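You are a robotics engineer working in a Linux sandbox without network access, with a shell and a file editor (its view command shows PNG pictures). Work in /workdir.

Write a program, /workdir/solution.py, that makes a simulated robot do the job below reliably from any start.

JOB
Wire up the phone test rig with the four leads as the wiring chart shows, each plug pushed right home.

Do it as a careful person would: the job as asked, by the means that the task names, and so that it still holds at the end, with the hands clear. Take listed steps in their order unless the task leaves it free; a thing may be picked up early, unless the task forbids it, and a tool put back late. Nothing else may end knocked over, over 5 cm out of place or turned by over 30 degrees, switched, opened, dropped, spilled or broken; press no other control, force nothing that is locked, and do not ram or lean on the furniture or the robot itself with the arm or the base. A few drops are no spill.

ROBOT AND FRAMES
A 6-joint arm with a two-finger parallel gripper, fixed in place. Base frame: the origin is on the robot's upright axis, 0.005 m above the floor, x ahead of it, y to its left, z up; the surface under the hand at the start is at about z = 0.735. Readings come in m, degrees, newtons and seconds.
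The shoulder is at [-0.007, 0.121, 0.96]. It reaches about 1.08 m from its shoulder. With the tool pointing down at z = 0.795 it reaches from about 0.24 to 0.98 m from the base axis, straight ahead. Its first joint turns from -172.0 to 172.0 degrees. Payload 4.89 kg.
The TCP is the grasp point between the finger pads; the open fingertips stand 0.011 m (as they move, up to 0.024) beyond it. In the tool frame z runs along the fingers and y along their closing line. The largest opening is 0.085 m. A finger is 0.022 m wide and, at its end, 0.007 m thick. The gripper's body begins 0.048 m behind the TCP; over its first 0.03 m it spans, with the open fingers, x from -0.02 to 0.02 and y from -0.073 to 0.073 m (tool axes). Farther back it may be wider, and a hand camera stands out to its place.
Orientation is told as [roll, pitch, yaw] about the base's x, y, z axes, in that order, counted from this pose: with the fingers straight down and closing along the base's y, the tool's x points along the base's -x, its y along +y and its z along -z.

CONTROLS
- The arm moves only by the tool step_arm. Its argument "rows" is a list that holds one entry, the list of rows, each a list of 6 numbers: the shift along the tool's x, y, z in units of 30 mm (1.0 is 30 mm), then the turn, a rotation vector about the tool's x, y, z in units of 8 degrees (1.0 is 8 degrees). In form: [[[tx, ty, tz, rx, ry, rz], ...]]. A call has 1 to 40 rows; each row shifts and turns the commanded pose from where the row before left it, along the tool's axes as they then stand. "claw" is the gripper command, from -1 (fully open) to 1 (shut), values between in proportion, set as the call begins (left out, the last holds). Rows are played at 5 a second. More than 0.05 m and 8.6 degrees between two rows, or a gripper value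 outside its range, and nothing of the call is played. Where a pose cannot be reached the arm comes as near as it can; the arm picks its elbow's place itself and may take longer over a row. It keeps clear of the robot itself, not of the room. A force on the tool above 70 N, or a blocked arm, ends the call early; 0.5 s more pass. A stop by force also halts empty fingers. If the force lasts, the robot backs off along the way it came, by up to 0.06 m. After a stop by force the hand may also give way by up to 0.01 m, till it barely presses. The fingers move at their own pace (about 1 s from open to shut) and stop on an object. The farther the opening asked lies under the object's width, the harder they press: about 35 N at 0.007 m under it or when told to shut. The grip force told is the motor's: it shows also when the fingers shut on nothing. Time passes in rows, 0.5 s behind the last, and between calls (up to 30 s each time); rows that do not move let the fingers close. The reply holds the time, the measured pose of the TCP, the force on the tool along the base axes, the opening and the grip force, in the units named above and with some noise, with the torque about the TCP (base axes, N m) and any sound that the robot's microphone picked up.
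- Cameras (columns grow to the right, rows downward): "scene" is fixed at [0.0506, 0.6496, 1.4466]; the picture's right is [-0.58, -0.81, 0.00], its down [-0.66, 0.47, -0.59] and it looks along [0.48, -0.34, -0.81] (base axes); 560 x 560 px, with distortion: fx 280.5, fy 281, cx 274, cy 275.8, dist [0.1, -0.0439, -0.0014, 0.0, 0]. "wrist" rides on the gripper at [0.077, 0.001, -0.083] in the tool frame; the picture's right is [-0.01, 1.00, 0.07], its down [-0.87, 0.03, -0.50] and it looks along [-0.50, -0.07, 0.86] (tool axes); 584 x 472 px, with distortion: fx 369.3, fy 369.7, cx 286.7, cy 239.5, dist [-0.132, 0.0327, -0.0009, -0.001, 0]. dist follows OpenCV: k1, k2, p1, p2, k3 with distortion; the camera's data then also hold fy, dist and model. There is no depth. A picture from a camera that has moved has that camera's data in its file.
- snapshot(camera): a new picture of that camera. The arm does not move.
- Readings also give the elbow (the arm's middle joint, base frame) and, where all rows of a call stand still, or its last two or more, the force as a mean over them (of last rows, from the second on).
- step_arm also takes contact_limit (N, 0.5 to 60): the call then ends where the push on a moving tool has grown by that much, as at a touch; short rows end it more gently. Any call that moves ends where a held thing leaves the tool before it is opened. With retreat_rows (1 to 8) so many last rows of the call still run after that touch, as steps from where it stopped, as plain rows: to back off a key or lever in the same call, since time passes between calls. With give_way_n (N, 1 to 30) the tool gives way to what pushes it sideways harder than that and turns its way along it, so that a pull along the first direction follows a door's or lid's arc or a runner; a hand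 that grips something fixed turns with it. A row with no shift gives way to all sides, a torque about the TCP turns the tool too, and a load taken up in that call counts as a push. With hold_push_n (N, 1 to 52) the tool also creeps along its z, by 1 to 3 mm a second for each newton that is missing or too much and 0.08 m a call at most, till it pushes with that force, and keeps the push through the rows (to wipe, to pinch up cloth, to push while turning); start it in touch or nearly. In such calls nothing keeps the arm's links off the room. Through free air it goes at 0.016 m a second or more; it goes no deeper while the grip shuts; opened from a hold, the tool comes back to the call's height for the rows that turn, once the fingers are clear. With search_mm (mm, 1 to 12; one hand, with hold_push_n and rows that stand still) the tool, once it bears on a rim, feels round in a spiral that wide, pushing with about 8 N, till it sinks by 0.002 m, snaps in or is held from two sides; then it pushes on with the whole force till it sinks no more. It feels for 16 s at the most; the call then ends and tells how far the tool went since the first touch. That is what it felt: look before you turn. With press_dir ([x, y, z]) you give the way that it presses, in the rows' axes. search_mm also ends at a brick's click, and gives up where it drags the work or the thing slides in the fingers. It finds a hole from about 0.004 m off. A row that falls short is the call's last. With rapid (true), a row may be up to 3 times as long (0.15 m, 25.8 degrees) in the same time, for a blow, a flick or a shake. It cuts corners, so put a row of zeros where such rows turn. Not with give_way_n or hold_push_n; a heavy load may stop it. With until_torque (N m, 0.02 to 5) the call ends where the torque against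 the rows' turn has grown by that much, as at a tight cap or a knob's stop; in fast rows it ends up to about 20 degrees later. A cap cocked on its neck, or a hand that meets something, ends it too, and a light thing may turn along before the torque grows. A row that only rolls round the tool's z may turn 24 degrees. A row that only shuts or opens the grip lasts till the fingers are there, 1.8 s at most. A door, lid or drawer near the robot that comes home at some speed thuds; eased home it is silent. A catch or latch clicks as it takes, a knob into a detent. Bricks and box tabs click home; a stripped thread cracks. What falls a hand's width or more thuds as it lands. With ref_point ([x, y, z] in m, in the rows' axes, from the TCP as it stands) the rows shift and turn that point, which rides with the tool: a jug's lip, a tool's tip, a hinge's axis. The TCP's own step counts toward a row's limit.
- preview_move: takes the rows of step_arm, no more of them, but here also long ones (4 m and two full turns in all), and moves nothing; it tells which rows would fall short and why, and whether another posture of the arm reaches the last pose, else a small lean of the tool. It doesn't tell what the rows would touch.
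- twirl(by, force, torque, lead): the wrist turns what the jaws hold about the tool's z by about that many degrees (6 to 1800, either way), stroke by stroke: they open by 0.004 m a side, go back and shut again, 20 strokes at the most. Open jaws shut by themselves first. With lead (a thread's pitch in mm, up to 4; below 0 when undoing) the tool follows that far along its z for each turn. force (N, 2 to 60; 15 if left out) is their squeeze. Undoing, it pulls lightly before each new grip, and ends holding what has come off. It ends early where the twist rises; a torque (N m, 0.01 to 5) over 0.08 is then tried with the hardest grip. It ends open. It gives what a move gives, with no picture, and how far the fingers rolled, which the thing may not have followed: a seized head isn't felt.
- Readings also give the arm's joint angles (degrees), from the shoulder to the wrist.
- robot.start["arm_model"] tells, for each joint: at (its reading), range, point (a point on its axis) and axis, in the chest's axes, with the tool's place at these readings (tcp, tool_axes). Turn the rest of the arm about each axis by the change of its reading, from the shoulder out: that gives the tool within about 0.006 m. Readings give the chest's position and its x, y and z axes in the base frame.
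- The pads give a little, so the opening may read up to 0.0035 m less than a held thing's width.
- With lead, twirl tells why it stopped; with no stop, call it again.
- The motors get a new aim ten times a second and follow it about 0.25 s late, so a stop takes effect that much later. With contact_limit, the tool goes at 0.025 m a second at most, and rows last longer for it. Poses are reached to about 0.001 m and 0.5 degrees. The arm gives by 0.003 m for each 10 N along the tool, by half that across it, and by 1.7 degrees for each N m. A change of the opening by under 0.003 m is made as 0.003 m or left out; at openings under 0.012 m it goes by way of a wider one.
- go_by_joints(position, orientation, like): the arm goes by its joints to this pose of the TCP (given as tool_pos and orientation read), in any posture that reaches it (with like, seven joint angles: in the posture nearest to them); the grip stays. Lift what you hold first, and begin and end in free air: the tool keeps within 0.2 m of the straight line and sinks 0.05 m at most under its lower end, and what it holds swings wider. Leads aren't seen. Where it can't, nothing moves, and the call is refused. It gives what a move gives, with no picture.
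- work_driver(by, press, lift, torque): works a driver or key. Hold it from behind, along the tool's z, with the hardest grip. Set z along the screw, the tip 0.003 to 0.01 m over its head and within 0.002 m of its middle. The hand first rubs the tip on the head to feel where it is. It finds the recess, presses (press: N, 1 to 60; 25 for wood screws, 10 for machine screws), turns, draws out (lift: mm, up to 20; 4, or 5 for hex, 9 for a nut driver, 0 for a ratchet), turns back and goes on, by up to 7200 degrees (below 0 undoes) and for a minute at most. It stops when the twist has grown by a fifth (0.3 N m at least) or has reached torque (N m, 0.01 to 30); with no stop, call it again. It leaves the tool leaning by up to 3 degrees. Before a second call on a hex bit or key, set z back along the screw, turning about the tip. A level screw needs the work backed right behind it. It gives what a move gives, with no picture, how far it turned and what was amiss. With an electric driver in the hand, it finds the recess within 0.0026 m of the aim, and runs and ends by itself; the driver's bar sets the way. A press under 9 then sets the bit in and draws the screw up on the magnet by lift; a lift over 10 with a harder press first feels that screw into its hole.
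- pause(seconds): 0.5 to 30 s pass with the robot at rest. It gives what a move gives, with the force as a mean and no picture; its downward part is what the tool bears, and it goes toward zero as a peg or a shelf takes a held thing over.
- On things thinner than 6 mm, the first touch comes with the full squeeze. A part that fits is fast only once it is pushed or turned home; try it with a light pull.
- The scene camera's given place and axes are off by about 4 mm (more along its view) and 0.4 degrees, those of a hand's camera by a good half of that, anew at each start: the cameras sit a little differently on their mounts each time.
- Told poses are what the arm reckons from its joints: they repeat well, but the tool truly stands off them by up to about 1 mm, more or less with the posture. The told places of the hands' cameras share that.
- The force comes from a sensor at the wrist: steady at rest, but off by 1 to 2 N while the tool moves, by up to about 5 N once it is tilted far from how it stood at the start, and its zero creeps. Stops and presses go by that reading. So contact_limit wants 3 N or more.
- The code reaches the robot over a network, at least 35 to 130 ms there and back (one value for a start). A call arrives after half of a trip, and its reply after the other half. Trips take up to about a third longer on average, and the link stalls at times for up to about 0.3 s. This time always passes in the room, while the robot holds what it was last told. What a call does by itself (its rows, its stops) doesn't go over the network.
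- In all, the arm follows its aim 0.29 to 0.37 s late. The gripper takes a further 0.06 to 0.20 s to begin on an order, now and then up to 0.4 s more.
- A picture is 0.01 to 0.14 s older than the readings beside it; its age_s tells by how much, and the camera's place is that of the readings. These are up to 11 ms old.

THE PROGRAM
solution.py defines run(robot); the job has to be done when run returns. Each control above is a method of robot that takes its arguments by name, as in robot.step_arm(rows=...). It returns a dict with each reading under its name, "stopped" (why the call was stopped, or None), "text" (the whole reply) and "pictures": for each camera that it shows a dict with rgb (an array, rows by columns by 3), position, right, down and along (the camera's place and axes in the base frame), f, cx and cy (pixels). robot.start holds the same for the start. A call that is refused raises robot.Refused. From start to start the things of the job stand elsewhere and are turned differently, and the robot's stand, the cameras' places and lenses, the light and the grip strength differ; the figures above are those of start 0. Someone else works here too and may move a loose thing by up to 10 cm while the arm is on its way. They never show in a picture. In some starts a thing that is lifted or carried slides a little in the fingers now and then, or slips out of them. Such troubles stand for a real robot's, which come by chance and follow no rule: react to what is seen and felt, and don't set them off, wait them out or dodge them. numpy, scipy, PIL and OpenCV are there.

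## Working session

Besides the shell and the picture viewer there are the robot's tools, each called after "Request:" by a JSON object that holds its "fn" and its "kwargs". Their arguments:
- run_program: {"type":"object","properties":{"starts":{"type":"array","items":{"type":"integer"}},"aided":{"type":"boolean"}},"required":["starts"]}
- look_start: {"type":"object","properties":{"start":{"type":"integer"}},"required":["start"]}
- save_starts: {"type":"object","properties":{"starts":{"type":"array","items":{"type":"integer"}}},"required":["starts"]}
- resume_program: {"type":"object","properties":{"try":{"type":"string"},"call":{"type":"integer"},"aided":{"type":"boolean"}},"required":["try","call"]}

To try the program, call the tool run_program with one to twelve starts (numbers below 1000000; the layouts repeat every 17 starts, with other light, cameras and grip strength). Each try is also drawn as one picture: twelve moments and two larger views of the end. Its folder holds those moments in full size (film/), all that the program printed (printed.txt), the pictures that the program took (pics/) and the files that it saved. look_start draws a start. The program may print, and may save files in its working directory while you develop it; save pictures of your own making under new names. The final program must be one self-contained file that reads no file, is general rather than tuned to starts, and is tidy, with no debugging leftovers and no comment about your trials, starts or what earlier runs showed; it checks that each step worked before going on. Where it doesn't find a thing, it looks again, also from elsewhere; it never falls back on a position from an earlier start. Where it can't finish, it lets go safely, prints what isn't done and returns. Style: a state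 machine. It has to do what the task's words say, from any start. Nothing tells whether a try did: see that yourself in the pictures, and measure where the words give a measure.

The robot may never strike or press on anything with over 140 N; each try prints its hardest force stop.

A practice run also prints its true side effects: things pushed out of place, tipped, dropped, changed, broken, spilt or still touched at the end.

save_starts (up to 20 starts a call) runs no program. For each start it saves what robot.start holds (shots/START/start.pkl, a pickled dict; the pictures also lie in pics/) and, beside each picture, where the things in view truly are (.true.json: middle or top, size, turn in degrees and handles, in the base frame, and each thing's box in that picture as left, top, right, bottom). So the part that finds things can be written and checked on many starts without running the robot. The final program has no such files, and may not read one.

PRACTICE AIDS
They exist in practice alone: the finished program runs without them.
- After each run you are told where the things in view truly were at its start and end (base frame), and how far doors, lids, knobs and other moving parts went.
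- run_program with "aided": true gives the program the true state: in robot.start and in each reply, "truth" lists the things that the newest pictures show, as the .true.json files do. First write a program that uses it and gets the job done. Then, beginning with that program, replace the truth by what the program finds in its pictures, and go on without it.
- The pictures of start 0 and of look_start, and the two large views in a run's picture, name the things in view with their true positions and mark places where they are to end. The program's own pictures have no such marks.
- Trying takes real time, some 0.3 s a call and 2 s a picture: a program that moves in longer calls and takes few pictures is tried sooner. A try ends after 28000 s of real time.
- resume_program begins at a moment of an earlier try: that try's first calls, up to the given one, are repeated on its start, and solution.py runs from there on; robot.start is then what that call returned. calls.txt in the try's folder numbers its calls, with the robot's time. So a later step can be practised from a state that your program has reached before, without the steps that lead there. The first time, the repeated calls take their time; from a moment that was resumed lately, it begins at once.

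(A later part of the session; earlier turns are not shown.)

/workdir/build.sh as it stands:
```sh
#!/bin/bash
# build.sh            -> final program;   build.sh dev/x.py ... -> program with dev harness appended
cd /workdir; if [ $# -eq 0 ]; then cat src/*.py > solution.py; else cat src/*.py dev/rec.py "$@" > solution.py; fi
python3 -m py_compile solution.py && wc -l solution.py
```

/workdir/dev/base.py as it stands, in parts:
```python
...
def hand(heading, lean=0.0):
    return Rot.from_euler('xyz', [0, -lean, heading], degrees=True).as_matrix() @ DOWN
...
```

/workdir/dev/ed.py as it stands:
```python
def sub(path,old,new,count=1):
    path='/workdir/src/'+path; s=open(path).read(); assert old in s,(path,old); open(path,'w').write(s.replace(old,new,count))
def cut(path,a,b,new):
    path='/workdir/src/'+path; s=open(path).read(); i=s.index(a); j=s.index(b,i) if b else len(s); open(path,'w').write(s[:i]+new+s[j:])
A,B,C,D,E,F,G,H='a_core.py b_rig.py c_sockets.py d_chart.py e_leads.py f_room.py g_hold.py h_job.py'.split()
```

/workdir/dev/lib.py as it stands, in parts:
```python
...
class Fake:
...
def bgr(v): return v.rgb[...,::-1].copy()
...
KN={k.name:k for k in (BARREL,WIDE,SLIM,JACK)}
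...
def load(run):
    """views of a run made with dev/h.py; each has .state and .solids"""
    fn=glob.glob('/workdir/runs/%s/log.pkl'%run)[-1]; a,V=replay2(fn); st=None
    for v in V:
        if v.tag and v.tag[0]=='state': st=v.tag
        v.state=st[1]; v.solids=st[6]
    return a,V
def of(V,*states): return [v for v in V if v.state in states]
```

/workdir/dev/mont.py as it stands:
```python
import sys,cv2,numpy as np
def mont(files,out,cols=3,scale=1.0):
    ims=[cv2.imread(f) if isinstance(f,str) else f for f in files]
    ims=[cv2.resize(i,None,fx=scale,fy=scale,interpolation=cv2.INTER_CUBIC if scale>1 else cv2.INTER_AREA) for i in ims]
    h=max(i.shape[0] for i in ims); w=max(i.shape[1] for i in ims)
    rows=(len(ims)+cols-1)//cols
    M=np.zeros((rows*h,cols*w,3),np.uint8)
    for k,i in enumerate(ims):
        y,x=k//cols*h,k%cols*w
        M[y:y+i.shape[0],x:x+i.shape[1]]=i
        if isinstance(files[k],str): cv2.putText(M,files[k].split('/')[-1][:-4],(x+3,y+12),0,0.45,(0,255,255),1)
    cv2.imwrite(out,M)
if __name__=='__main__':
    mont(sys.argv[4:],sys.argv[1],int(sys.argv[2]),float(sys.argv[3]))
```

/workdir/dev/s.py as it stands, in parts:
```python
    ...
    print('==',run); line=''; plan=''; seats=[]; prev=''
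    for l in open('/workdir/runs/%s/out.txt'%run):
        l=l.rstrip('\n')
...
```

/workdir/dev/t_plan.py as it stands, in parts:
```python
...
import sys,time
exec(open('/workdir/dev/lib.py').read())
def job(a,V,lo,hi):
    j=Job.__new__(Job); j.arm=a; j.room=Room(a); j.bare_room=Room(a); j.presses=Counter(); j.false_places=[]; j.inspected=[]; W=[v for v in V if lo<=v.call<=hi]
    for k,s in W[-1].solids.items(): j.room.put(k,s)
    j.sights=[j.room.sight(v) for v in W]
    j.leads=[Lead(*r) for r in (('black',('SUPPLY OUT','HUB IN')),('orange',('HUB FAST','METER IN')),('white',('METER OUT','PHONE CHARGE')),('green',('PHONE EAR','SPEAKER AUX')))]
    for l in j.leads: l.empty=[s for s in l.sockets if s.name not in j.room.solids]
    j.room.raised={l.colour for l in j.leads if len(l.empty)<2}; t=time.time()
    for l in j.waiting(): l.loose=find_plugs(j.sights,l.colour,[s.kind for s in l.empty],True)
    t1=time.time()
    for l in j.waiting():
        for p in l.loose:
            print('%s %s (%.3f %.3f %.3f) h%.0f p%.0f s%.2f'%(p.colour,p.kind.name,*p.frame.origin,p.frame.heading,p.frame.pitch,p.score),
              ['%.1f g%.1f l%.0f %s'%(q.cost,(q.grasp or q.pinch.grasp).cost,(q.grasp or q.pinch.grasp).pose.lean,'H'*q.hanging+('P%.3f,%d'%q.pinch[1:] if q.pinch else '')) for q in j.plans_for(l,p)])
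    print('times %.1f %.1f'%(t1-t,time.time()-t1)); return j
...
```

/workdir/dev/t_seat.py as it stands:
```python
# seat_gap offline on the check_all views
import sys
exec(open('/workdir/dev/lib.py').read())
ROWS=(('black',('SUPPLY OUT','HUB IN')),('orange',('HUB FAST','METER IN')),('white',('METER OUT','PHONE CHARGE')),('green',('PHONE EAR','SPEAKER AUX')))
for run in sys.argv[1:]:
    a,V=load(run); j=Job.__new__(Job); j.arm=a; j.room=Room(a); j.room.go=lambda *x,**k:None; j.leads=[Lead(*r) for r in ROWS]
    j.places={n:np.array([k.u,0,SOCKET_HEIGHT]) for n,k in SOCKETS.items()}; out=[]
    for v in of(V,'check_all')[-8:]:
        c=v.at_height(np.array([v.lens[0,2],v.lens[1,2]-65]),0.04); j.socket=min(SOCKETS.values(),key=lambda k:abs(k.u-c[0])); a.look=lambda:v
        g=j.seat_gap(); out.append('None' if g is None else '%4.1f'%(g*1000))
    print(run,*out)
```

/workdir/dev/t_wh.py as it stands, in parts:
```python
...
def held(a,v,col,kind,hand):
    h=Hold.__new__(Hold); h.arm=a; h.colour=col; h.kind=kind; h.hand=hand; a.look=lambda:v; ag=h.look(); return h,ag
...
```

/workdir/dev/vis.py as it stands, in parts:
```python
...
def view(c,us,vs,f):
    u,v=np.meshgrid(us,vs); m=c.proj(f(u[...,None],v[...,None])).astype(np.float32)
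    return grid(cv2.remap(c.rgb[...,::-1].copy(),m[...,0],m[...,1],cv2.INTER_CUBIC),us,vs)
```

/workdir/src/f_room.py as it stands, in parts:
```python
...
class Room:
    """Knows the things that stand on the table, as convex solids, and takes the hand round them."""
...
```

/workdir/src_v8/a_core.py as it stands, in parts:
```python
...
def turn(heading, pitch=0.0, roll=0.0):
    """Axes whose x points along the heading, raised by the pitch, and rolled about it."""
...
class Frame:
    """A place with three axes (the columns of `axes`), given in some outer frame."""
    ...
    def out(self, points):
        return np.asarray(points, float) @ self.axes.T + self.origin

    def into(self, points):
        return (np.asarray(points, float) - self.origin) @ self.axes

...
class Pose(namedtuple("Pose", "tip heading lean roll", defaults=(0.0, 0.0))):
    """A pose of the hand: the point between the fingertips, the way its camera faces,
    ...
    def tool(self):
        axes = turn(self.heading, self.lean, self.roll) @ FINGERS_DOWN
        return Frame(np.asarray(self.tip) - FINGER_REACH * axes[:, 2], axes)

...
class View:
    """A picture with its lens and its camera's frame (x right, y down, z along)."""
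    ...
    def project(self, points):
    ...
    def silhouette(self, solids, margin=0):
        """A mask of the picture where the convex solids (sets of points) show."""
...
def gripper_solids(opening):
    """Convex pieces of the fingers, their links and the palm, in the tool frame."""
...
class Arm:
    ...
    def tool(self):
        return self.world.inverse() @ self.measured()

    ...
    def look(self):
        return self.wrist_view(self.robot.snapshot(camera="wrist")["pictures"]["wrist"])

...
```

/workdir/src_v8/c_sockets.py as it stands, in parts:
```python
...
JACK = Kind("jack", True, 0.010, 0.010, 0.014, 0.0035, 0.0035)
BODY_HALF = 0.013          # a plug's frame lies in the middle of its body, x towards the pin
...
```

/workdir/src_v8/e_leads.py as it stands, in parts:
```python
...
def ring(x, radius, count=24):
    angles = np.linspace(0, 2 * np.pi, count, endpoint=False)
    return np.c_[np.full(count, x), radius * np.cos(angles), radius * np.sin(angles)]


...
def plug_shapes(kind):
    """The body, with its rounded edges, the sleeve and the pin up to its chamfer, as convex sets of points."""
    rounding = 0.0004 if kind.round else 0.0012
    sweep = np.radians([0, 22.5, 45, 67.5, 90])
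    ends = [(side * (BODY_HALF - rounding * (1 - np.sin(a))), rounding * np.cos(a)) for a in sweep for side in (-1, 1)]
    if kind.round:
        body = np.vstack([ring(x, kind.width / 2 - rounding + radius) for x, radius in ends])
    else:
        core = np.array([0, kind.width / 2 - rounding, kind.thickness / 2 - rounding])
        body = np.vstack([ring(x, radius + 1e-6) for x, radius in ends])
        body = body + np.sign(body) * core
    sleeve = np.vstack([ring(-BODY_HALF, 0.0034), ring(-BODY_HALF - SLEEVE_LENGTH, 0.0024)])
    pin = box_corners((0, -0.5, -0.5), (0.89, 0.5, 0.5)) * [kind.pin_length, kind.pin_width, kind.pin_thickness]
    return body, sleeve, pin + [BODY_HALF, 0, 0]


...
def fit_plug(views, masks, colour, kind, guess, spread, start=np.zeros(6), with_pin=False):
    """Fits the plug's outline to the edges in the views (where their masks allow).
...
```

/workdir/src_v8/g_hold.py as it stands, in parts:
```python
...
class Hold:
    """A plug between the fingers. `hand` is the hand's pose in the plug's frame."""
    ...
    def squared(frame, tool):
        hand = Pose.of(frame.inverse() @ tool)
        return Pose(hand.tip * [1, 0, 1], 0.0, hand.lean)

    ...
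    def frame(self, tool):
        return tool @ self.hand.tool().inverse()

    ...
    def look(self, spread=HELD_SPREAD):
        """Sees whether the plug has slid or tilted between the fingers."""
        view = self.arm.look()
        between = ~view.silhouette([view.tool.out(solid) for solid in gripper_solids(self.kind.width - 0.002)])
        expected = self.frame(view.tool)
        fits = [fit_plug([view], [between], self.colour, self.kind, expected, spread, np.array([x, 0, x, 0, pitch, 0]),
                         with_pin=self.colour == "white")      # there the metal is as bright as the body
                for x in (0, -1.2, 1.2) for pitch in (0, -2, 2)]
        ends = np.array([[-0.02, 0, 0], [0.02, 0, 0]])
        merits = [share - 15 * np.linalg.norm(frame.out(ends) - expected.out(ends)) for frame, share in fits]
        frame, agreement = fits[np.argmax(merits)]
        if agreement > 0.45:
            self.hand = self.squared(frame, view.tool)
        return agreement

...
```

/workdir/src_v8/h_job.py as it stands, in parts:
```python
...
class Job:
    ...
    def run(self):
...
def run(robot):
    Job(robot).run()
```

View /workdir/v/a.png

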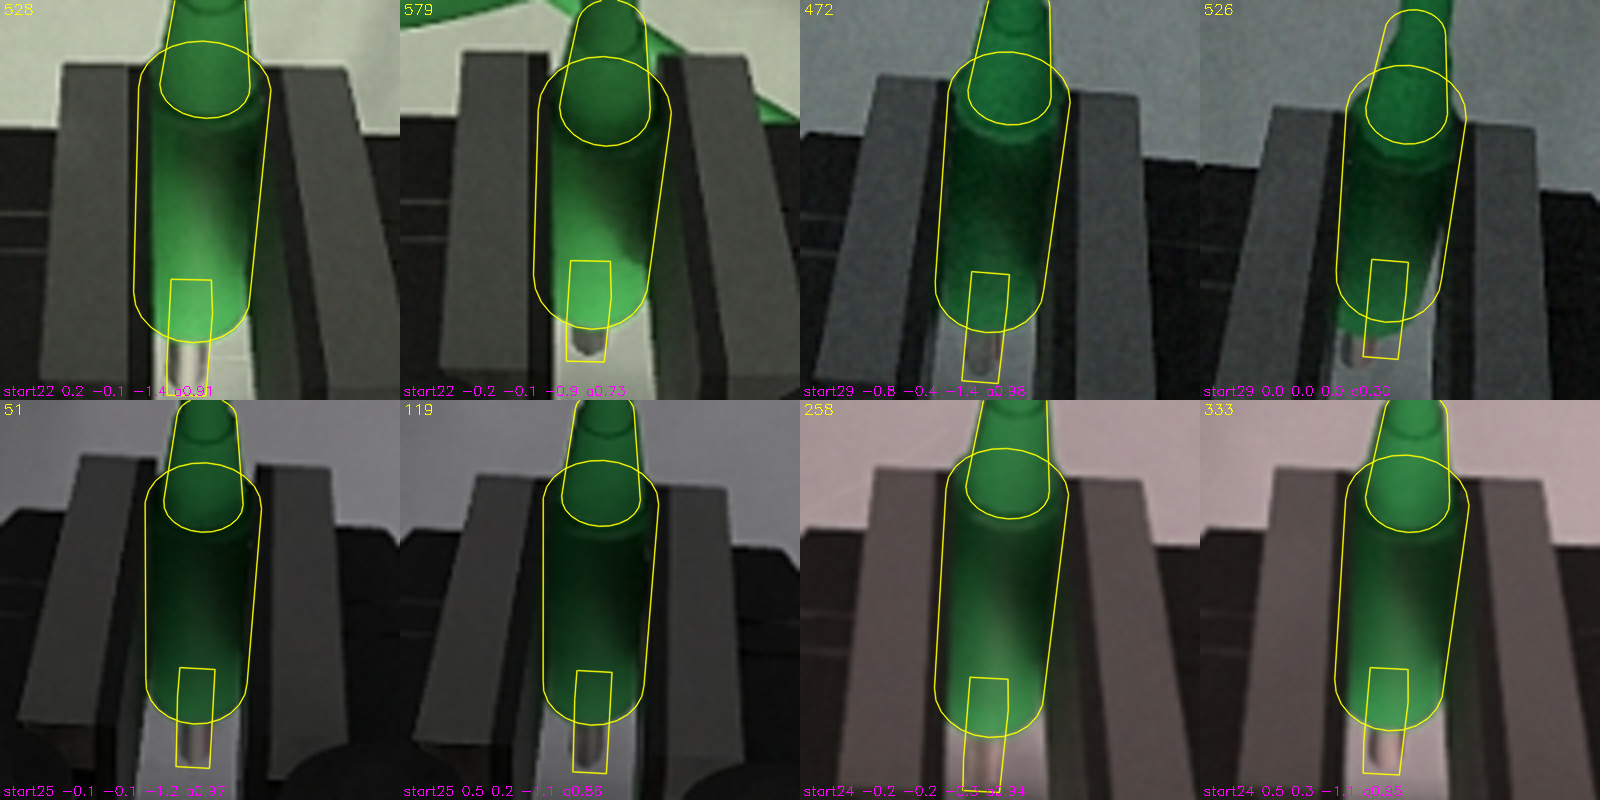

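```bash
cd /workdir && cat > dev/t_jack.py <<'E'
# replays Hold.look from the run's own prior; t_jack.py REGEX RUN...
import sys,re
exec(open('/workdir/dev/lib.py').read())
from multiprocessing import Pool
def cases(run):
    a,V=load(run); L=open('/workdir/runs/%s/out.txt'%run).read().split('\n'); out=[]; prior=None
    for i,l in enumerate(L):
        m=re.match(r'   plan [\d.]+ (\w+) (\w+) .* p(-?\d+) r.* lean (-?\d+)',l)
        if m: col,kn,l0=m[1],m[2],int(m[4])-int(m[3])
        if 'UNPLUG' in l: col=None
        m=re.match(r'   gap .* carry\w* \[(.*)\]',l)
        if m: tip=np.array(m[1].split(),float)/1000
        m=re.match(r'(\d+) t\d+ CARRY$',l)
        if m and col:
            v=[v for v in V if v.call>int(m[1])][0]
            if v.state!='carry': continue
            T=[t for t in v.truth if col+' '+kn in t['name']]; true=None
            if T:
                t=min(T,key=lambda t:np.linalg.norm(a.world.into(t['centre'])-Pose.of(v.tool).tip))
                true=Hold.squared(Frame(a.world.into(t['centre']),turn(90,t['tilt']-90))@Frame([-(KN[kn].pin_length-.01)/2,0,0],np.eye(3)),v.tool)
            P=[re.sub(r' \|.*','',x).split(None,2)[2] for x in L[i:i+8] if x.startswith('   push')]
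            out.append(dict(name='%s:%d'%(run.replace('_start','/')[1:],v.call),col=col,kn=kn,prior=(tip,l0),true=true and (true.tip,true.lean),push=P,
              rgb=v.rgb,lens=v.lens,dist=v.distortion,cam=(v.frame.origin,v.frame.axes),tool=(v.tool.origin,v.tool.axes)))
    return out
C=sum(Pool(2).map(cases,sys.argv[1:]),[]); pickle.dump(C,open('/workdir/data/held.pkl','wb')); print(len(C))
E
python3 dev/t_jack.py $(ls runs | grep -E '^(023|024|027|028)')
cat > dev/held_lib.py <<'E'
exec(open('/workdir/dev/lib.py').read())
C=pickle.load(open('/workdir/data/held.pkl','rb'))
def mk(c):
    v=View.__new__(View); v.rgb,v.lens,v.distortion=c['rgb'],c['lens'],c['dist']; v.frame=Frame(*c['cam']); v.tool=Frame(*c['tool']); v.call=c['name']
    h=Hold.__new__(Hold); h.arm=Fake(None); h.arm.look=lambda:v; h.colour=c['col']; h.kind=KN[c['kn']]; h.hand=Pose(c['prior'][0],0.0,c['prior'][1]); return v,h
E
python3 - <<'E'
exec(open('/workdir/dev/held_lib.py').read())
ims=[]
G=[c for c in C if c['col']=='green']
for c in G[::3]+[c for c in G if c['name'] in('28/357:232','27/345:299','28/362:429','28/366:234')]:
    v,h=mk(c); h.look(); f=h.frame(v.tool); p=v.project(f.out([0.006,0,0]))
    im=cv2.resize(cv2.getRectSubPix(bgr(v),(44,140),tuple(map(float,np.rint(p)+.5))),None,fx=2,fy=2,interpolation=cv2.INTER_CUBIC); cv2.putText(im,c['name'][3:],(1,12),0,0.4,(0,255,255)); ims.append(im)
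mont(ims,'/workdir/v/a.png',18,1)
E
```

```text
386
```

View /workdir/v/a.png

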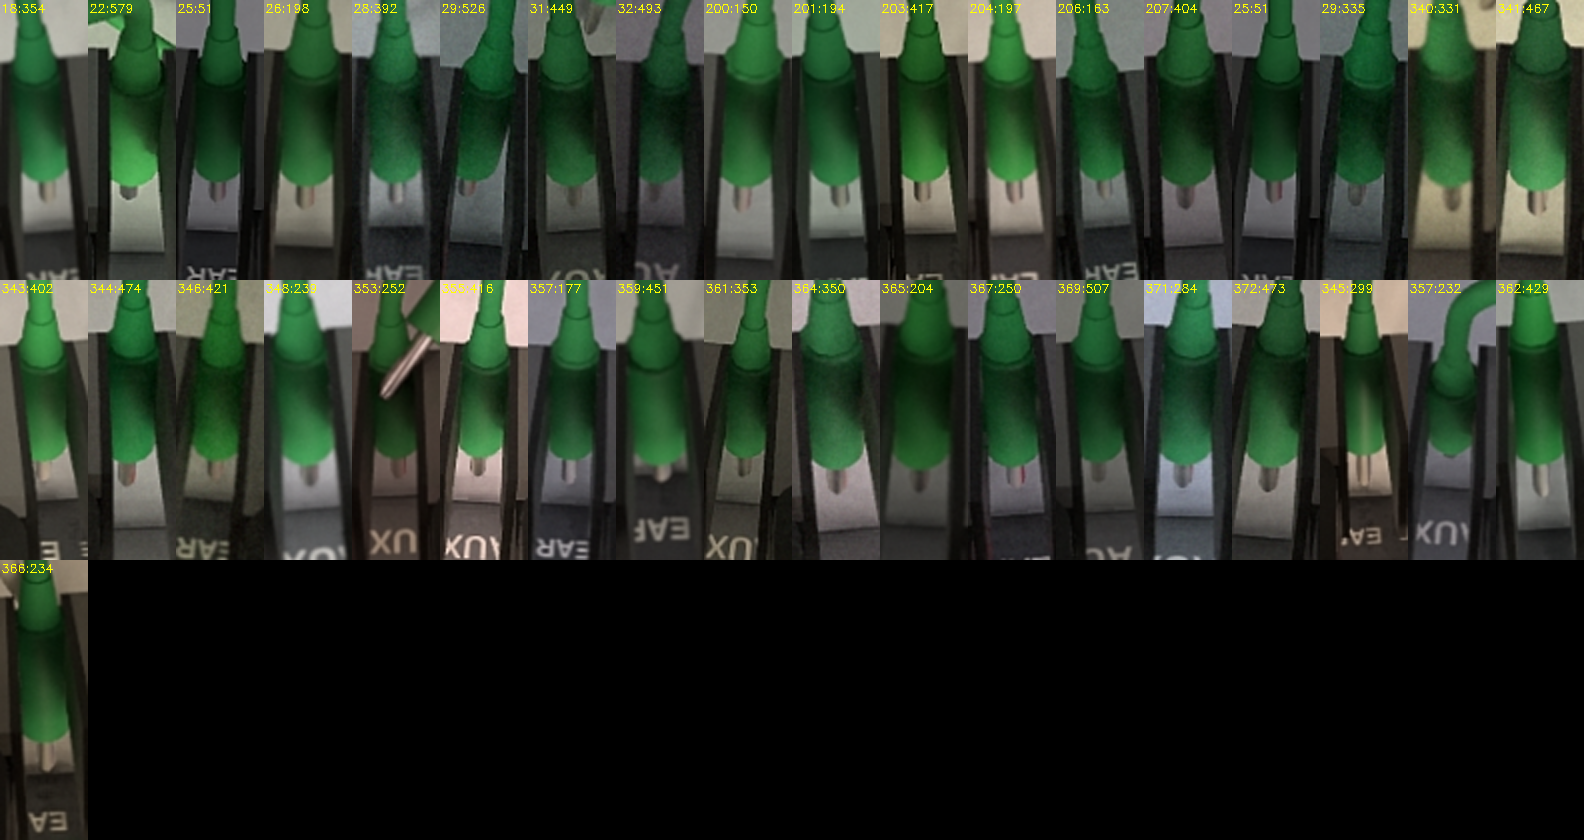

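```bash
cd /workdir && cat > dev/t_j2.py <<'E'
import sys
exec(open('/workdir/dev/held_lib.py').read())
from multiprocessing import Pool
def variant(h,view,spread,starts,pen):
    between = ~view.silhouette([view.tool.out(solid) for solid in gripper_solids(h.kind.width - 0.002)])
    expected = h.frame(view.tool)
    fits = [fit_plug([view], [between], h.colour, h.kind, expected, np.array(spread), np.array([x, 0, x, 0, pitch, 0]), with_pin=h.colour == "white") for x in (0, -1.2, 1.2) for pitch in starts]
    ends = np.array([[-0.02, 0, 0], [0.02, 0, 0]])
    merits = [share - pen * np.linalg.norm(frame.out(ends) - expected.out(ends)) for frame, share in fits]
    frame, ag = fits[np.argmax(merits)]
    return (h.squared(frame, view.tool) if ag>.45 else h.hand),ag,frame
VS=[([.002,.0005,.0012,.5,5,.5],(0,-2,2),15),([.002,.0005,.0012,.5,12,1.5],(0,-.8,.8,-1.7),15),([.003,.0005,.002,.5,12,1.5],(0,-.8,.8,-1.7),8)]
def f(c):
    v,h=mk(c); return [(lambda r:(r[0].tip,r[0].lean,r[1]))(variant(h,v,*x)) for x in VS]
G=[c for c in C if c['col']==sys.argv[1]]; R=Pool(2).map(f,G); E=[]
def tipz(tip,lean,c):   # pin tip in the hand's frame
    return Pose(tip,0,lean).tool().into([BODY_HALF+KN[c['kn']].pin_length,0,0])
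for c,r in zip(G,R):
    t=c['true']; d=[x[1]-c['prior'][1] for x in r]
    if t: E.append([(x[1]-t[1],1000*Pose(t[0],0,t[1]).tool().out(tipz(x[0],x[1],c))[2]) for x in r])
    if max(map(abs,d))>4 or t and abs(t[1]-c['prior'][1])>3:
        print(c['name'],c['kn'],'true %.1f'%(t[1]-c['prior'][1]) if t else '',*['%.1f(%.2f)'%(e,x[2]) for e,x in zip(d,r)],c['push'][:1])
E=np.array(E); print('mean',E.mean(0).round(2).tolist(),'rms',np.sqrt((E**2).mean(0)).round(2).tolist())
E
python3 dev/t_j2.py green
```

```text
23/22:579 jack true 7.8 1.6(0.60) 0.5(0.70) -0.7(0.76) ['False off [-0.1  0.7] d -0.0']
23/24:258 jack true -5.9 -5.7(0.89) -8.0(0.97) -7.8(0.97) ['False off [-0.  -0.3] d 9.2']
23/25:51 jack true 1.0 -2.7(0.95) -5.3(0.98) -4.0(0.97) ['False off [0.4 0.6] d 1.4']
23/29:526 jack true 4.8 0.0(0.43) 3.2(0.51) 3.3(0.51) ['False off [0.8 1. ] d -0.6']
24/201:150 jack  -4.4(0.95) -6.6(0.85) -5.9(0.93) ['True off [-0.5 -0.7] d 15.6']
24/204:150 jack  -4.8(0.81) -10.5(0.92) -9.8(0.96) ['True off [-0.3 -3. ] d 18.9']
27/345:299 jack  -5.7(0.76) -11.8(0.96) -9.7(0.95) ['False off [-0.4 -3. ] d 9.2']
27/348:184 jack  -4.7(0.92) -6.4(0.92) -4.2(0.95) ['False off [ 0.4 -0.9] d 11.1']
27/353:252 jack  -2.8(0.95) -3.4(0.97) -4.1(0.98) ['False off [ 0.2 -0. ] d 9.5']
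27/356:359 jack  -1.9(0.93) -4.0(0.97) -3.9(0.98) ['True off [ 0.3 -0.9] d 15.6']
28/357:177 jack  -3.5(0.91) -4.6(0.96) -4.6(0.96) ['False off [-0.   0.6] d 10.5']
28/357:232 jack  4.2(0.81) 9.7(0.96) 9.8(0.97) ['False off [0.  1.3] d 6.8']
28/357:318 jack  3.8(0.90) 5.4(0.96) 4.2(0.96) ['False off [-0.2 -0.4] d 10.7']
28/362:429 jack  -3.3(0.84) -7.2(0.94) -6.7(0.94) ['False off [-0.7 -1.2] d 12.2']
28/366:234 jack  -5.5(0.82) -12.3(0.93) -10.0(0.93) ['False off [-0.1 -2. ] d 11.2']
mean [[-1.35, 0.29], [-1.85, 0.44], [-1.79, 0.46]] rms [[2.06, 1.03], [2.57, 1.02], [2.58, 1.08]]
```

```bash
cd /workdir && for c in orange black white; do python3 dev/t_j2.py $c | tail -22; done
```

```text
23/32:320 wide true -8.1 -5.9(0.95) -6.6(0.96) -6.4(0.96) ['False off [-0.1  0. ] d 2.0']
24/203:296 slim  4.4(0.84) 4.6(0.88) 4.7(0.88) ['False off [ 0.1 -0.6] d 3.3']
24/206:546 slim  6.2(0.81) 6.7(0.84) 6.8(0.84) ['False off [ 0.6 -0.8] d 3.4']
27/355:180 slim  -5.2(0.92) -5.8(0.93) -5.6(0.93) ['True off [-0.2  0.1] d 5.8']
mean [[0.75, -0.53], [0.76, -0.53], [0.81, -0.51]] rms [[0.95, 0.78], [0.95, 0.78], [0.98, 0.78]]
23/24:204 barrel true -3.6 -3.2(0.83) -3.8(0.86) -3.7(0.85) ['False off [-0.   0.2] d 3.9']
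mean [[-1.32, 0.28], [-1.57, 0.31], [-1.49, 0.33]] rms [[1.49, 0.61], [1.72, 0.63], [1.64, 0.64]]
23/18:133 wide true -3.6 -0.0(0.69) -5.8(0.72) 16.2(0.78) ['False off [0.4 1.2] d 3.2']
23/18:203 slim true -1.6 -2.4(0.59) 13.8(0.77) 13.9(0.78) ['True off [0.  0.2] d 5.0']
23/22:144 slim true 0.6 -0.7(0.66) -0.2(0.67) 15.3(0.69) ['True off [-0.3  0.8] d 5.9']
23/24:388 wide true 3.2 2.2(0.82) 2.2(0.82) 2.4(0.85) ['False off [ 0.2 -0.1] d 1.3']
23/25:183 slim true -3.0 -2.0(0.77) -2.3(0.74) -2.3(0.74) ['False off [-0.1 -0.2] d 1.9']
23/26:53 wide true -0.0 -2.8(0.58) -3.0(0.60) 20.3(0.77) ['False off [-0.1 -0.4] d -0.7']
23/26:106 slim true 0.7 -0.9(0.67) 10.0(0.68) 15.4(0.73) ['True off [0.2 0.5] d 6.2']
23/27:205 slim true 0.0 -1.2(0.70) -4.7(0.70) -3.2(0.70) ['False off [0.1 1. ] d 2.1']
23/28:296 wide true -2.9 -0.9(0.57) -1.2(0.61) 17.5(0.73) ['False off [0.3 1.8] d 2.7']
23/29:373 slim true -0.1 1.1(0.72) 1.1(0.72) 15.8(0.83) ['False off [ 0.3 -0.6] d 2.9']
23/32:54 wide true -4.8 -5.2(0.70) -5.5(0.67) 15.9(0.74) ['False off [0.2 1.4] d 2.4']
23/33:54 wide true -2.4 -0.3(0.58) -0.4(0.57) 18.4(0.83) ['False off [-0.   1.9] d -0.7']
24/208:394 wide  -8.0(0.89) -8.5(0.90) -8.4(0.90) ['True off [0.1 0.4] d 7.9']
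27/348:52 wide  -15.2(0.58) -15.8(0.61) -5.7(0.57) ['False off [-0.2 -1. ] d -0.5']
28/369:322 wide  -9.6(0.84) -10.4(0.86) -10.3(0.86) []
mean [[-0.36, -0.16], [0.44, -0.36], [6.0, -1.94]] rms [[1.88, 0.95], [4.1, 1.36], [11.08, 3.34]]
```

```bash
cd /workdir && python3 - <<'E'
exec(open('dev/ed.py').read())
sub(G,'''        fits = [fit_plug([view], [between], self.colour, self.kind, expected, spread, np.array([x, 0, x, 0, pitch, 0]),
                         with_pin=self.colour == "white")      # there the metal is as bright as the body
                for x in (0, -1.2, 1.2) for pitch in (0, -2, 2)]
''','''        if self.kind is JACK:      # the slender jack swivels most easily
            spread = spread * [1, 1, 1, 1, 2.4, 3]
        fits = [fit_plug([view], [between], self.colour, self.kind, expected, spread, np.array([x, 0, x, 0, pitch, 0]),
                         with_pin=self.colour == "white")      # there the metal is as bright as the body
                for x in (0, -1.2, 1.2) for pitch in np.array([0, -10, 10]) / spread[4]]
''')
E
cat > dev/t_j3.py <<'E'
import sys
exec(open('/workdir/dev/held_lib.py').read())
from multiprocessing import Pool
def f(c):
    v,h=mk(c); ag=h.look(); return h.hand.tip,h.hand.lean,ag
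for col in sys.argv[1:]:
    G=[c for c in C if c['col']==col]; R=Pool(2).map(f,G)
    E=np.array([(r[1]-c['true'][1],1000*Pose(c['true'][0],0,c['true'][1]).tool().out(Pose(r[0],0,r[1]).tool().into([BODY_HALF+KN[c['kn']].pin_length,0,0]))[2]) for c,r in zip(G,R) if c['true']])
    print(col,'median',np.median(E,0).round(2),'rms',np.sqrt((E**2).mean(0)).round(2),'ag %.3f'%np.mean([r[2] for r in R]),[(c['name'],round(r[1],1)) for c,r in zip(G,R) if abs(r[1]-c['prior'][1])>5])
E
python3 dev/t_j3.py green black; sed -i 's/rounding = 0.0004 if kind.round/rounding = 0.0001 if kind.round/' src/e_leads.py; python3 dev/t_j3.py green black
```

```text
green median [-1.61  0.42] rms [2.67 1.06] ag 0.957 [('23/24:258', 7.0), ('23/25:51', 8.7), ('24/201:150', 7.4), ('24/204:150', 3.4), ('27/345:299', -0.8), ('27/348:184', 8.6), ('28/357:232', 27.7), ('28/357:318', 21.4), ('28/362:429', 4.8), ('28/366:234', 0.6)]
black median [-1.46  0.41] rms [1.49 0.61] ag 0.859 []
green median [-0.85 -0.01] rms [2.32 0.99] ag 0.957 [('23/24:258', 8.0), ('24/201:150', 7.6), ('24/204:150', 3.9), ('27/345:299', -0.3), ('27/348:184', 10.0), ('28/357:232', 27.4), ('28/357:318', 21.8), ('28/362:429', 5.4), ('28/366:234', 1.9)]
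black median [-0.57  0.01] rms [0.79 0.55] ag 0.848 []
```

```bash
cd /workdir && python3 - <<'E'
exec(open('dev/ed.py').read())
cut(E,'''    """The body, with its rounded edges, the sleeve''',"    sleeve = np.vstack",'''    """The body, the sleeve and the pin up to its chamfer, as convex sets of points."""
    if kind.round:
        body = np.vstack([ring(x, kind.width / 2) for x in (-BODY_HALF, BODY_HALF)])
    else:
        rounding = 0.0012
        ball = np.vstack([ring(side * (np.sin(angle) + 0.001), np.cos(angle) + 0.001)
                          for angle in np.radians([0, 22.5, 45, 67.5, 90]) for side in (-1, 1)])
        body = rounding * ball + np.sign(ball) * (np.array([BODY_HALF, kind.width / 2, kind.thickness / 2]) - rounding)
''')
s=open('dev/t_seat.py').read().replace("j.room=Room(a);","j.room=Room(a); j.bare_room=Room(a);"); open('dev/t_seat.py','w').write(s)
E
python3 dev/t_j3.py green black orange white; python3 dev/t_seat.py 028_start357 028_start362 028_start366 028_start371 027_start340 027_start355
```

```text
green median [-0.53 -0.14] rms [2.21 0.98] ag 0.958 [('23/24:258', 8.4), ('24/201:150', 8.0), ('24/204:150', 4.1), ('27/345:299', -0.2), ('28/357:232', 27.5), ('28/357:318', 21.9), ('28/362:429', 5.5), ('28/366:234', 1.9)]
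black median [-0.3  -0.11] rms [0.68 0.6 ] ag 0.844 []
orange median [ 0.62 -0.65] rms [0.96 0.78] ag 0.914 [('23/32:320', 7.1), ('24/206:546', 21.2), ('27/355:180', 8.7)]
white median [-0.6  -0.12] rms [1.88 0.95] ag 0.803 [('23/32:54', 9.8), ('24/208:394', 7.0), ('27/348:52', 15.8), ('28/369:322', 4.4)]
028_start357 -0.8 -0.5  0.6  0.2  0.3 -0.1 -0.6  0.3
028_start362 -1.0 -0.6  0.2  0.3  0.2  0.1 -0.1 -0.7
028_start366 -0.2 -0.2  0.2 -0.1  0.3  0.5 -0.2  0.2
028_start371  0.5  0.7  0.6  0.4  0.7  0.7 -0.6 -0.8
027_start340  0.4 -0.2  0.8  0.6  0.6  1.0  0.4  0.1
027_start355 -0.5  0.1  0.1 -0.1  0.3 -0.2 -0.9 -0.8
```

```bash
cd /workdir && ./build.sh && python3 dev/lint.py | head -3; awk 'length>120{print FNR": "length}' solution.py; ./build.sh dev/h.py; rm -rf src_v8; cp -r src src_v8
```

```text
2070 solution.py
1228     """Whether the sights agree that one of these leads runs through the air above each of the points."""
1279         doubling = max(breadth - min(np.percentile(breadths, 20), 6) - 1, 0)      # where two strands run together
2153 solution.py
```

Request:
{"fn": "run_program", "kwargs": {"starts": [408,409,410,411,412,413,414,416,419,422,423,424]}}

```text
start 408: the program ran to its end; ended at 1123 s after 567 calls; force stops 0; side effects: none; picture: runs/029_start408/film.png
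truly, at the start (base frame, m): black lead middle [0.346, 0.569, 0.741]; black barrel plug middle [0.399, 0.664, 0.742], turned -29.0 degrees; black barrel plug middle [0.369, 0.656, 0.741], turned 2.0 degrees; orange lead middle [0.392, 0.572, 0.738]; orange wide plug middle [0.466, 0.65, 0.741], turned -68.0 degrees; orange slim plug middle [0.481, 0.611, 0.74], turned -68.0 degrees; white lead middle [0.93, 0.098, 0.738]; white wide plug middle [0.937, 0.186, 0.741], turned -55.0 degrees; white slim plug middle [1.034, 0.169, 0.74], turned -33.0 degrees; green lead middle [0.888, 0.202, 0.738]; green jack plug middle [1.002, 0.228, 0.74], turned -71.0 degrees
truly, at the end (base frame, m): black lead middle [0.456, 0.422, 0.758]; black barrel plug middle [0.544, 0.466, 0.775], turned -46.0 degrees; black barrel plug middle [0.496, 0.515, 0.775], turned -46.0 degrees; orange lead middle [0.558, 0.312, 0.756]; orange wide plug middle [0.597, 0.411, 0.775], turned -46.0 degrees; orange slim plug middle [0.632, 0.373, 0.775], turned -46.0 degrees; white lead middle [0.616, 0.251, 0.755]; white wide plug middle [0.664, 0.342, 0.775], turned -46.0 degrees; white slim plug middle [0.72, 0.284, 0.775], turned -45.0 degrees; green lead middle [0.704, 0.161, 0.756]; green jack plug middle [0.741, 0.267, 0.776], turned -46.0 degrees; green jack plug middle [0.789, 0.217, 0.775], turned -46.0 degrees
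left [] tries [4, 3, 2, 3] mishaps 0

start 409: the program ran to its end; ended at 1295 s after 742 calls; force stops 0; side effects: none; picture: runs/029_start409/film.png
truly, at the start (base frame, m): black lead middle [0.332, 0.701, 0.734]; orange lead middle [0.268, 0.465, 0.734]; orange wide plug middle [0.274, 0.589, 0.737], turned -13.0 degrees; white lead middle [0.883, 0.148, 0.734]; white wide plug middle [0.868, 0.253, 0.737], turned -3.0 degrees; green lead middle [0.736, 0.135, 0.734]; green jack plug middle [0.821, 0.203, 0.736], turned -59.0 degrees; green jack plug middle [0.825, 0.186, 0.736], turned -47.0 degrees
truly, at the end (base frame, m): black lead middle [0.361, 0.436, 0.754]; black barrel plug middle [0.403, 0.533, 0.772], turned -40.0 degrees; black barrel plug middle [0.455, 0.488, 0.772], turned -41.0 degrees; orange lead middle [0.468, 0.345, 0.754]; orange wide plug middle [0.513, 0.439, 0.771], turned -41.0 degrees; orange slim plug middle [0.551, 0.404, 0.771], turned -41.0 degrees; white lead middle [0.556, 0.271, 0.752]; white wide plug middle [0.586, 0.376, 0.771], turned -41.0 degrees; white slim plug middle [0.646, 0.323, 0.771], turned -41.0 degrees; green lead middle [0.63, 0.207, 0.752]; green jack plug middle [0.669, 0.308, 0.772], turned -40.0 degrees; green jack plug middle [0.722, 0.263, 0.771], turned -41.0 degrees
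left [] tries [2, 3, 3, 4] mishaps 0

start 410: the program ran to its end; ended at 1215 s after 652 calls; force stops 0; side effects: none; picture: runs/029_start410/film.png
truly, at the start (base frame, m): black lead middle [0.525, 0.553, 0.74]; black barrel plug middle [0.586, 0.63, 0.743], turned -60.0 degrees; black barrel plug middle [0.611, 0.616, 0.743], turned -56.0 degrees; orange lead middle [0.681, 0.504, 0.742]; orange wide plug middle [0.735, 0.511, 0.743], turned -27.0 degrees; orange slim plug middle [0.753, 0.453, 0.742], turned -62.0 degrees; white lead middle [0.982, -0.09, 0.739]; white wide plug middle [0.969, 0.005, 0.743], turned -16.0 degrees; white slim plug middle [1.027, 0.016, 0.742], turned -14.0 degrees; green lead middle [0.941, -0.014, 0.741]; green jack plug middle [0.994, 0.067, 0.742], turned -33.0 degrees
truly, at the end (base frame, m): black lead middle [0.52, 0.319, 0.758]; black barrel plug middle [0.572, 0.415, 0.777], turned -52.0 degrees; black barrel plug middle [0.614, 0.36, 0.777], turned -52.0 degrees; orange lead middle [0.588, 0.269, 0.758]; orange wide plug middle [0.661, 0.301, 0.777], turned -52.0 degrees; orange slim plug middle [0.692, 0.259, 0.777], turned -52.0 degrees; white lead middle [0.668, 0.129, 0.758]; white wide plug middle [0.72, 0.225, 0.777], turned -52.0 degrees; white slim plug middle [0.769, 0.161, 0.777], turned -53.0 degrees; green lead middle [0.731, 0.05, 0.766]; green jack plug middle [0.83, 0.086, 0.777], turned -52.0 degrees; green jack plug middle [0.789, 0.141, 0.778], turned 123.0 degrees
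left [] tries [2, 8, 4, 2] mishaps 0

start 411: the program ran to its end; ended at 1113 s after 606 calls; force stops 0; side effects: none; picture: runs/029_start411/film.png
truly, at the start (base frame, m): black lead middle [0.156, 0.67, 0.744]; orange lead middle [0.252, 0.685, 0.744]; orange slim plug middle [0.347, 0.74, 0.746], turned -51.0 degrees; white lead middle [0.778, 0.222, 0.744]; white wide plug middle [0.79, 0.343, 0.747], turned -33.0 degrees; white slim plug middle [0.88, 0.26, 0.746], turned -24.0 degrees; green lead middle [0.683, 0.161, 0.744]; green jack plug middle [0.666, 0.265, 0.746], turned 14.0 degrees; green jack plug middle [0.682, 0.263, 0.746], turned 22.0 degrees
truly, at the end (base frame, m): black lead middle [0.313, 0.502, 0.764]; black barrel plug middle [0.353, 0.602, 0.782], turned -42.0 degrees; black barrel plug middle [0.404, 0.555, 0.781], turned -42.0 degrees; orange lead middle [0.411, 0.414, 0.762]; orange wide plug middle [0.46, 0.505, 0.781], turned -42.0 degrees; orange slim plug middle [0.498, 0.468, 0.781], turned -42.0 degrees; white lead middle [0.489, 0.346, 0.762]; white wide plug middle [0.532, 0.44, 0.781], turned -42.0 degrees; white slim plug middle [0.592, 0.385, 0.781], turned -42.0 degrees; green lead middle [0.564, 0.278, 0.764]; green jack plug middle [0.614, 0.37, 0.781], turned -41.0 degrees; green jack plug middle [0.665, 0.324, 0.782], turned -42.0 degrees
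left [] tries [2, 2, 3, 3] mishaps 0

start 412: the program ran to its end; ended at 814 s after 421 calls; force stops 0; side effects: none; picture: runs/029_start412/film.png
truly, at the start (base frame, m): black lead middle [0.139, 0.527, 0.74]; black barrel plug middle [0.176, 0.626, 0.743], turned -36.0 degrees; black barrel plug middle [0.195, 0.612, 0.743], turned -18.0 degrees; orange lead middle [0.486, 0.53, 0.741]; orange wide plug middle [0.464, 0.57, 0.742], turned -99.0 degrees; orange slim plug middle [0.541, 0.636, 0.741], turned -33.0 degrees; white lead middle [0.758, 0.165, 0.739]; white wide plug middle [0.873, 0.199, 0.742], turned -91.0 degrees; white slim plug middle [0.83, 0.176, 0.741], turned -46.0 degrees; green lead middle [0.656, -0.024, 0.739]; green jack plug middle [0.612, 0.074, 0.742], turned 8.0 degrees; green jack plug middle [0.671, 0.085, 0.742], turned 18.0 degrees
truly, at the end (base frame, m): black lead middle [0.263, 0.403, 0.759]; black barrel plug middle [0.31, 0.499, 0.777], turned -46.0 degrees; black barrel plug middle [0.358, 0.45, 0.777], turned -46.0 degrees; orange lead middle [0.402, 0.292, 0.758]; orange wide plug middle [0.411, 0.395, 0.777], turned -46.0 degrees; orange slim plug middle [0.446, 0.357, 0.777], turned -46.0 degrees; white lead middle [0.481, 0.278, 0.755]; white wide plug middle [0.477, 0.326, 0.777], turned -46.0 degrees; white slim plug middle [0.533, 0.267, 0.777], turned 134.0 degrees; green lead middle [0.5, 0.159, 0.759]; green jack plug middle [0.555, 0.25, 0.777], turned -46.0 degrees; green jack plug middle [0.602, 0.201, 0.777], turned -46.0 degrees
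left [] tries [2, 2, 3, 2] mishaps 0

start 413: the program ran to its end; ended at 962 s after 495 calls; force stops 0; side effects: none; picture: runs/029_start413/film.png
truly, at the start (base frame, m): black lead middle [0.417, 0.576, 0.737]; black barrel plug middle [0.446, 0.682, 0.74], turned -31.0 degrees; black barrel plug middle [0.5, 0.643, 0.74], turned -36.0 degrees; orange lead middle [0.554, 0.569, 0.738]; orange wide plug middle [0.599, 0.596, 0.739], turned -11.0 degrees; orange slim plug middle [0.64, 0.587, 0.738], turned -11.0 degrees; white lead middle [0.758, -0.082, 0.737]; white wide plug middle [0.786, 0.018, 0.739], turned -38.0 degrees; white slim plug middle [0.833, -0.005, 0.738], turned -31.0 degrees; green lead middle [0.849, 0.185, 0.788]
truly, at the end (base frame, m): black lead middle [0.426, 0.355, 0.755]; black barrel plug middle [0.478, 0.448, 0.774], turned -49.0 degrees; black barrel plug middle [0.524, 0.396, 0.774], turned -49.0 degrees; orange lead middle [0.504, 0.312, 0.756]; orange wide plug middle [0.573, 0.339, 0.774], turned -49.0 degrees; orange slim plug middle [0.607, 0.299, 0.774], turned -49.0 degrees; white lead middle [0.588, 0.169, 0.756]; white wide plug middle [0.637, 0.266, 0.774], turned -49.0 degrees; white slim plug middle [0.688, 0.205, 0.774], turned -50.0 degrees; green lead middle [0.66, 0.091, 0.759]; green jack plug middle [0.709, 0.187, 0.774], turned 131.0 degrees; green jack plug middle [0.755, 0.135, 0.774], turned 135.0 degrees
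left [] tries [2, 3, 2, 3] mishaps 0

start 414: the program ran to its end; ended at 888 s after 457 calls; force stops 0; side effects: none; picture: runs/029_start414/film.png
truly, at the start (base frame, m): black lead middle [0.227, 0.547, 0.735]; black barrel plug middle [0.312, 0.604, 0.738], turned -34.0 degrees; orange lead middle [0.33, 0.518, 0.735]; orange wide plug middle [0.371, 0.615, 0.738], turned -36.0 degrees; orange slim plug middle [0.405, 0.588, 0.737], turned -45.0 degrees; white lead middle [0.782, 0.149, 0.736]; white wide plug middle [0.854, 0.234, 0.738], turned -52.0 degrees; white slim plug middle [0.87, 0.192, 0.737], turned -43.0 degrees; green lead middle [0.856, 0.174, 0.735]
truly, at the end (base frame, m): black lead middle [0.405, 0.413, 0.755]; black barrel plug middle [0.452, 0.509, 0.773], turned -45.0 degrees; black barrel plug middle [0.501, 0.46, 0.772], turned -45.0 degrees; orange lead middle [0.497, 0.322, 0.755]; orange wide plug middle [0.555, 0.407, 0.772], turned -45.0 degrees; orange slim plug middle [0.591, 0.369, 0.772], turned -47.0 degrees; white lead middle [0.58, 0.241, 0.753]; white wide plug middle [0.623, 0.339, 0.772], turned -45.0 degrees; white slim plug middle [0.679, 0.281, 0.772], turned -46.0 degrees; green lead middle [0.652, 0.168, 0.755]; green jack plug middle [0.701, 0.264, 0.772], turned -45.0 degrees; green jack plug middle [0.75, 0.216, 0.773], turned -45.0 degrees
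left [] tries [2, 2, 5, 2] mishaps 0

start 416: the program ran to its end; ended at 930 s after 486 calls; force stops 0; side effects: none; picture: runs/029_start416/film.png
truly, at the start (base frame, m): black lead middle [0.221, 0.617, 0.745]; orange lead middle [0.184, 0.508, 0.744]; orange wide plug middle [0.25, 0.593, 0.747], turned -47.0 degrees; white lead middle [0.751, 0.128, 0.744]; white wide plug middle [0.777, 0.231, 0.747], turned -26.0 degrees; white slim plug middle [0.814, 0.211, 0.746], turned -26.0 degrees; green lead middle [0.642, 0.073, 0.744]; green jack plug middle [0.612, 0.174, 0.746], turned -1.0 degrees; green jack plug middle [0.681, 0.178, 0.746], turned -29.0 degrees
truly, at the end (base frame, m): black lead middle [0.287, 0.396, 0.764]; black barrel plug middle [0.372, 0.444, 0.781], turned -43.0 degrees; black barrel plug middle [0.321, 0.49, 0.781], turned -43.0 degrees; orange lead middle [0.379, 0.299, 0.763]; orange wide plug middle [0.427, 0.392, 0.781], turned -43.0 degrees; orange slim plug middle [0.465, 0.356, 0.781], turned -43.0 degrees; white lead middle [0.461, 0.225, 0.761]; white wide plug middle [0.498, 0.327, 0.781], turned -43.0 degrees; white slim plug middle [0.557, 0.271, 0.781], turned -43.0 degrees; green lead middle [0.538, 0.153, 0.763]; green jack plug middle [0.579, 0.255, 0.781], turned -43.0 degrees; green jack plug middle [0.629, 0.209, 0.781], turned -43.0 degrees
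left [] tries [5, 3, 2, 2] mishaps 0

start 419: the program ran to its end; ended at 1286 s after 672 calls; force stops 0; side effects: none; picture: runs/029_start419/film.png
truly, at the start (base frame, m): black lead middle [0.482, 0.525, 0.743]; orange lead middle [0.415, 0.248, 0.742]; orange wide plug middle [0.467, 0.342, 0.745], turned -42.0 degrees; orange slim plug middle [0.525, 0.273, 0.744], turned -69.0 degrees; white lead middle [0.865, -0.01, 0.746]; white slim plug middle [0.969, -0.011, 0.744], turned -132.0 degrees; green lead middle [0.801, -0.081, 0.743]; green jack plug middle [0.822, 0.026, 0.745], turned -26.0 degrees; green jack plug middle [0.884, -0.004, 0.745], turned -36.0 degrees
truly, at the end (base frame, m): black lead middle [0.461, 0.292, 0.762]; black barrel plug middle [0.519, 0.383, 0.78], turned -51.0 degrees; black barrel plug middle [0.56, 0.328, 0.78], turned -52.0 degrees; orange lead middle [0.546, 0.186, 0.761]; orange wide plug middle [0.609, 0.269, 0.78], turned -52.0 degrees; orange slim plug middle [0.64, 0.228, 0.779], turned -52.0 degrees; white lead middle [0.616, 0.112, 0.759]; white wide plug middle [0.668, 0.194, 0.78], turned -51.0 degrees; white slim plug middle [0.718, 0.13, 0.78], turned -52.0 degrees; green lead middle [0.677, 0.022, 0.761]; green jack plug middle [0.737, 0.111, 0.78], turned -52.0 degrees; green jack plug middle [0.78, 0.057, 0.78], turned -52.0 degrees
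left [] tries [2, 2, 9, 2] mishaps 0

start 422: the program ran to its end; ended at 882 s after 434 calls; force stops 0; side effects: none; picture: runs/029_start422/film.png
truly, at the start (base frame, m): black lead middle [0.306, 0.629, 0.734]; black barrel plug middle [0.378, 0.641, 0.737], turned -95.0 degrees; black barrel plug middle [0.412, 0.682, 0.737], turned -65.0 degrees; orange lead middle [0.291, 0.38, 0.734]; orange wide plug middle [0.277, 0.482, 0.737], turned 4.0 degrees; orange slim plug middle [0.329, 0.48, 0.736], turned -15.0 degrees; white lead middle [0.864, 0.014, 0.732]; white wide plug middle [0.864, 0.13, 0.737], turned -11.0 degrees; white slim plug middle [0.881, 0.095, 0.736], turned 25.0 degrees; green lead middle [0.742, 0.118, 0.734]; green jack plug middle [0.822, 0.193, 0.736], turned -75.0 degrees; green jack plug middle [0.84, 0.15, 0.736], turned -54.0 degrees
truly, at the end (base frame, m): black lead middle [0.312, 0.361, 0.767]; black barrel plug middle [0.411, 0.388, 0.772], turned 133.0 degrees; black barrel plug middle [0.366, 0.441, 0.771], turned -49.0 degrees; orange lead middle [0.399, 0.249, 0.752]; orange wide plug middle [0.46, 0.331, 0.771], turned -49.0 degrees; orange slim plug middle [0.493, 0.29, 0.771], turned -49.0 degrees; white lead middle [0.473, 0.162, 0.752]; white wide plug middle [0.523, 0.258, 0.771], turned -49.0 degrees; white slim plug middle [0.575, 0.195, 0.771], turned -50.0 degrees; green lead middle [0.546, 0.078, 0.752]; green jack plug middle [0.595, 0.177, 0.771], turned -49.0 degrees; green jack plug middle [0.64, 0.125, 0.771], turned -49.0 degrees
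left [] tries [2, 2, 2, 3] mishaps 0

start 423: the program ran to its end; ended at 1083 s after 570 calls; force stops 0; side effects: none; picture: runs/029_start423/film.png
truly, at the start (base frame, m): black lead middle [0.229, 0.628, 0.741]; black barrel plug middle [0.254, 0.73, 0.744], turned -10.0 degrees; black barrel plug middle [0.302, 0.705, 0.744], turned -36.0 degrees; orange lead middle [0.466, 0.607, 0.752]; orange wide plug middle [0.398, 0.686, 0.743], turned 2.0 degrees; orange slim plug middle [0.441, 0.683, 0.742], turned -2.0 degrees; white lead middle [0.873, 0.086, 0.737]; white wide plug middle [0.799, 0.159, 0.743], turned 24.0 degrees; white slim plug middle [0.888, 0.205, 0.742], turned 2.0 degrees; green lead middle [0.757, 0.244, 0.74]; green jack plug middle [0.837, 0.322, 0.743], turned -71.0 degrees; green jack plug middle [0.833, 0.302, 0.743], turned -59.0 degrees
truly, at the end (base frame, m): black lead middle [0.308, 0.407, 0.759]; black barrel plug middle [0.349, 0.504, 0.778], turned -39.0 degrees; black barrel plug middle [0.402, 0.46, 0.778], turned -39.0 degrees; orange lead middle [0.454, 0.306, 0.765]; orange wide plug middle [0.462, 0.412, 0.778], turned -39.0 degrees; orange slim plug middle [0.501, 0.378, 0.778], turned -39.0 degrees; white lead middle [0.504, 0.248, 0.76]; white wide plug middle [0.536, 0.352, 0.778], turned -39.0 degrees; white slim plug middle [0.598, 0.3, 0.778], turned -39.0 degrees; green lead middle [0.569, 0.201, 0.762]; green jack plug middle [0.675, 0.242, 0.778], turned 141.0 degrees; green jack plug middle [0.622, 0.286, 0.778], turned 141.0 degrees
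left [] tries [2, 3, 2, 3] mishaps 0

start 424: the program ran to its end; ended at 982 s after 472 calls; force stops 0; side effects: none; picture: runs/029_start424/film.png
truly, at the start (base frame, m): black lead middle [0.438, 0.569, 0.747]; black barrel plug middle [0.423, 0.676, 0.75], turned -1.0 degrees; black barrel plug middle [0.499, 0.661, 0.75], turned -19.0 degrees; orange lead middle [0.501, 0.517, 0.747]; orange wide plug middle [0.546, 0.578, 0.75], turned -44.0 degrees; orange slim plug middle [0.569, 0.612, 0.749], turned -6.0 degrees; white lead middle [0.805, -0.022, 0.748]; white wide plug middle [0.908, -0.025, 0.75], turned -91.0 degrees; white slim plug middle [0.901, 0.005, 0.749], turned -85.0 degrees; green lead middle [0.892, 0.128, 0.747]
truly, at the end (base frame, m): black lead middle [0.459, 0.352, 0.767]; black barrel plug middle [0.516, 0.441, 0.785], turned -51.0 degrees; black barrel plug middle [0.56, 0.388, 0.784], turned -51.0 degrees; orange lead middle [0.534, 0.273, 0.766]; orange wide plug middle [0.608, 0.328, 0.784], turned -51.0 degrees; orange slim plug middle [0.64, 0.287, 0.784], turned -51.0 degrees; white lead middle [0.616, 0.159, 0.767]; white wide plug middle [0.668, 0.254, 0.784], turned -51.0 degrees; white slim plug middle [0.718, 0.191, 0.784], turned -53.0 degrees; green lead middle [0.704, 0.063, 0.767]; green jack plug middle [0.738, 0.172, 0.784], turned -51.0 degrees; green jack plug middle [0.782, 0.118, 0.785], turned -50.0 degrees
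left [] tries [2, 3, 2, 4] mishaps 0
```

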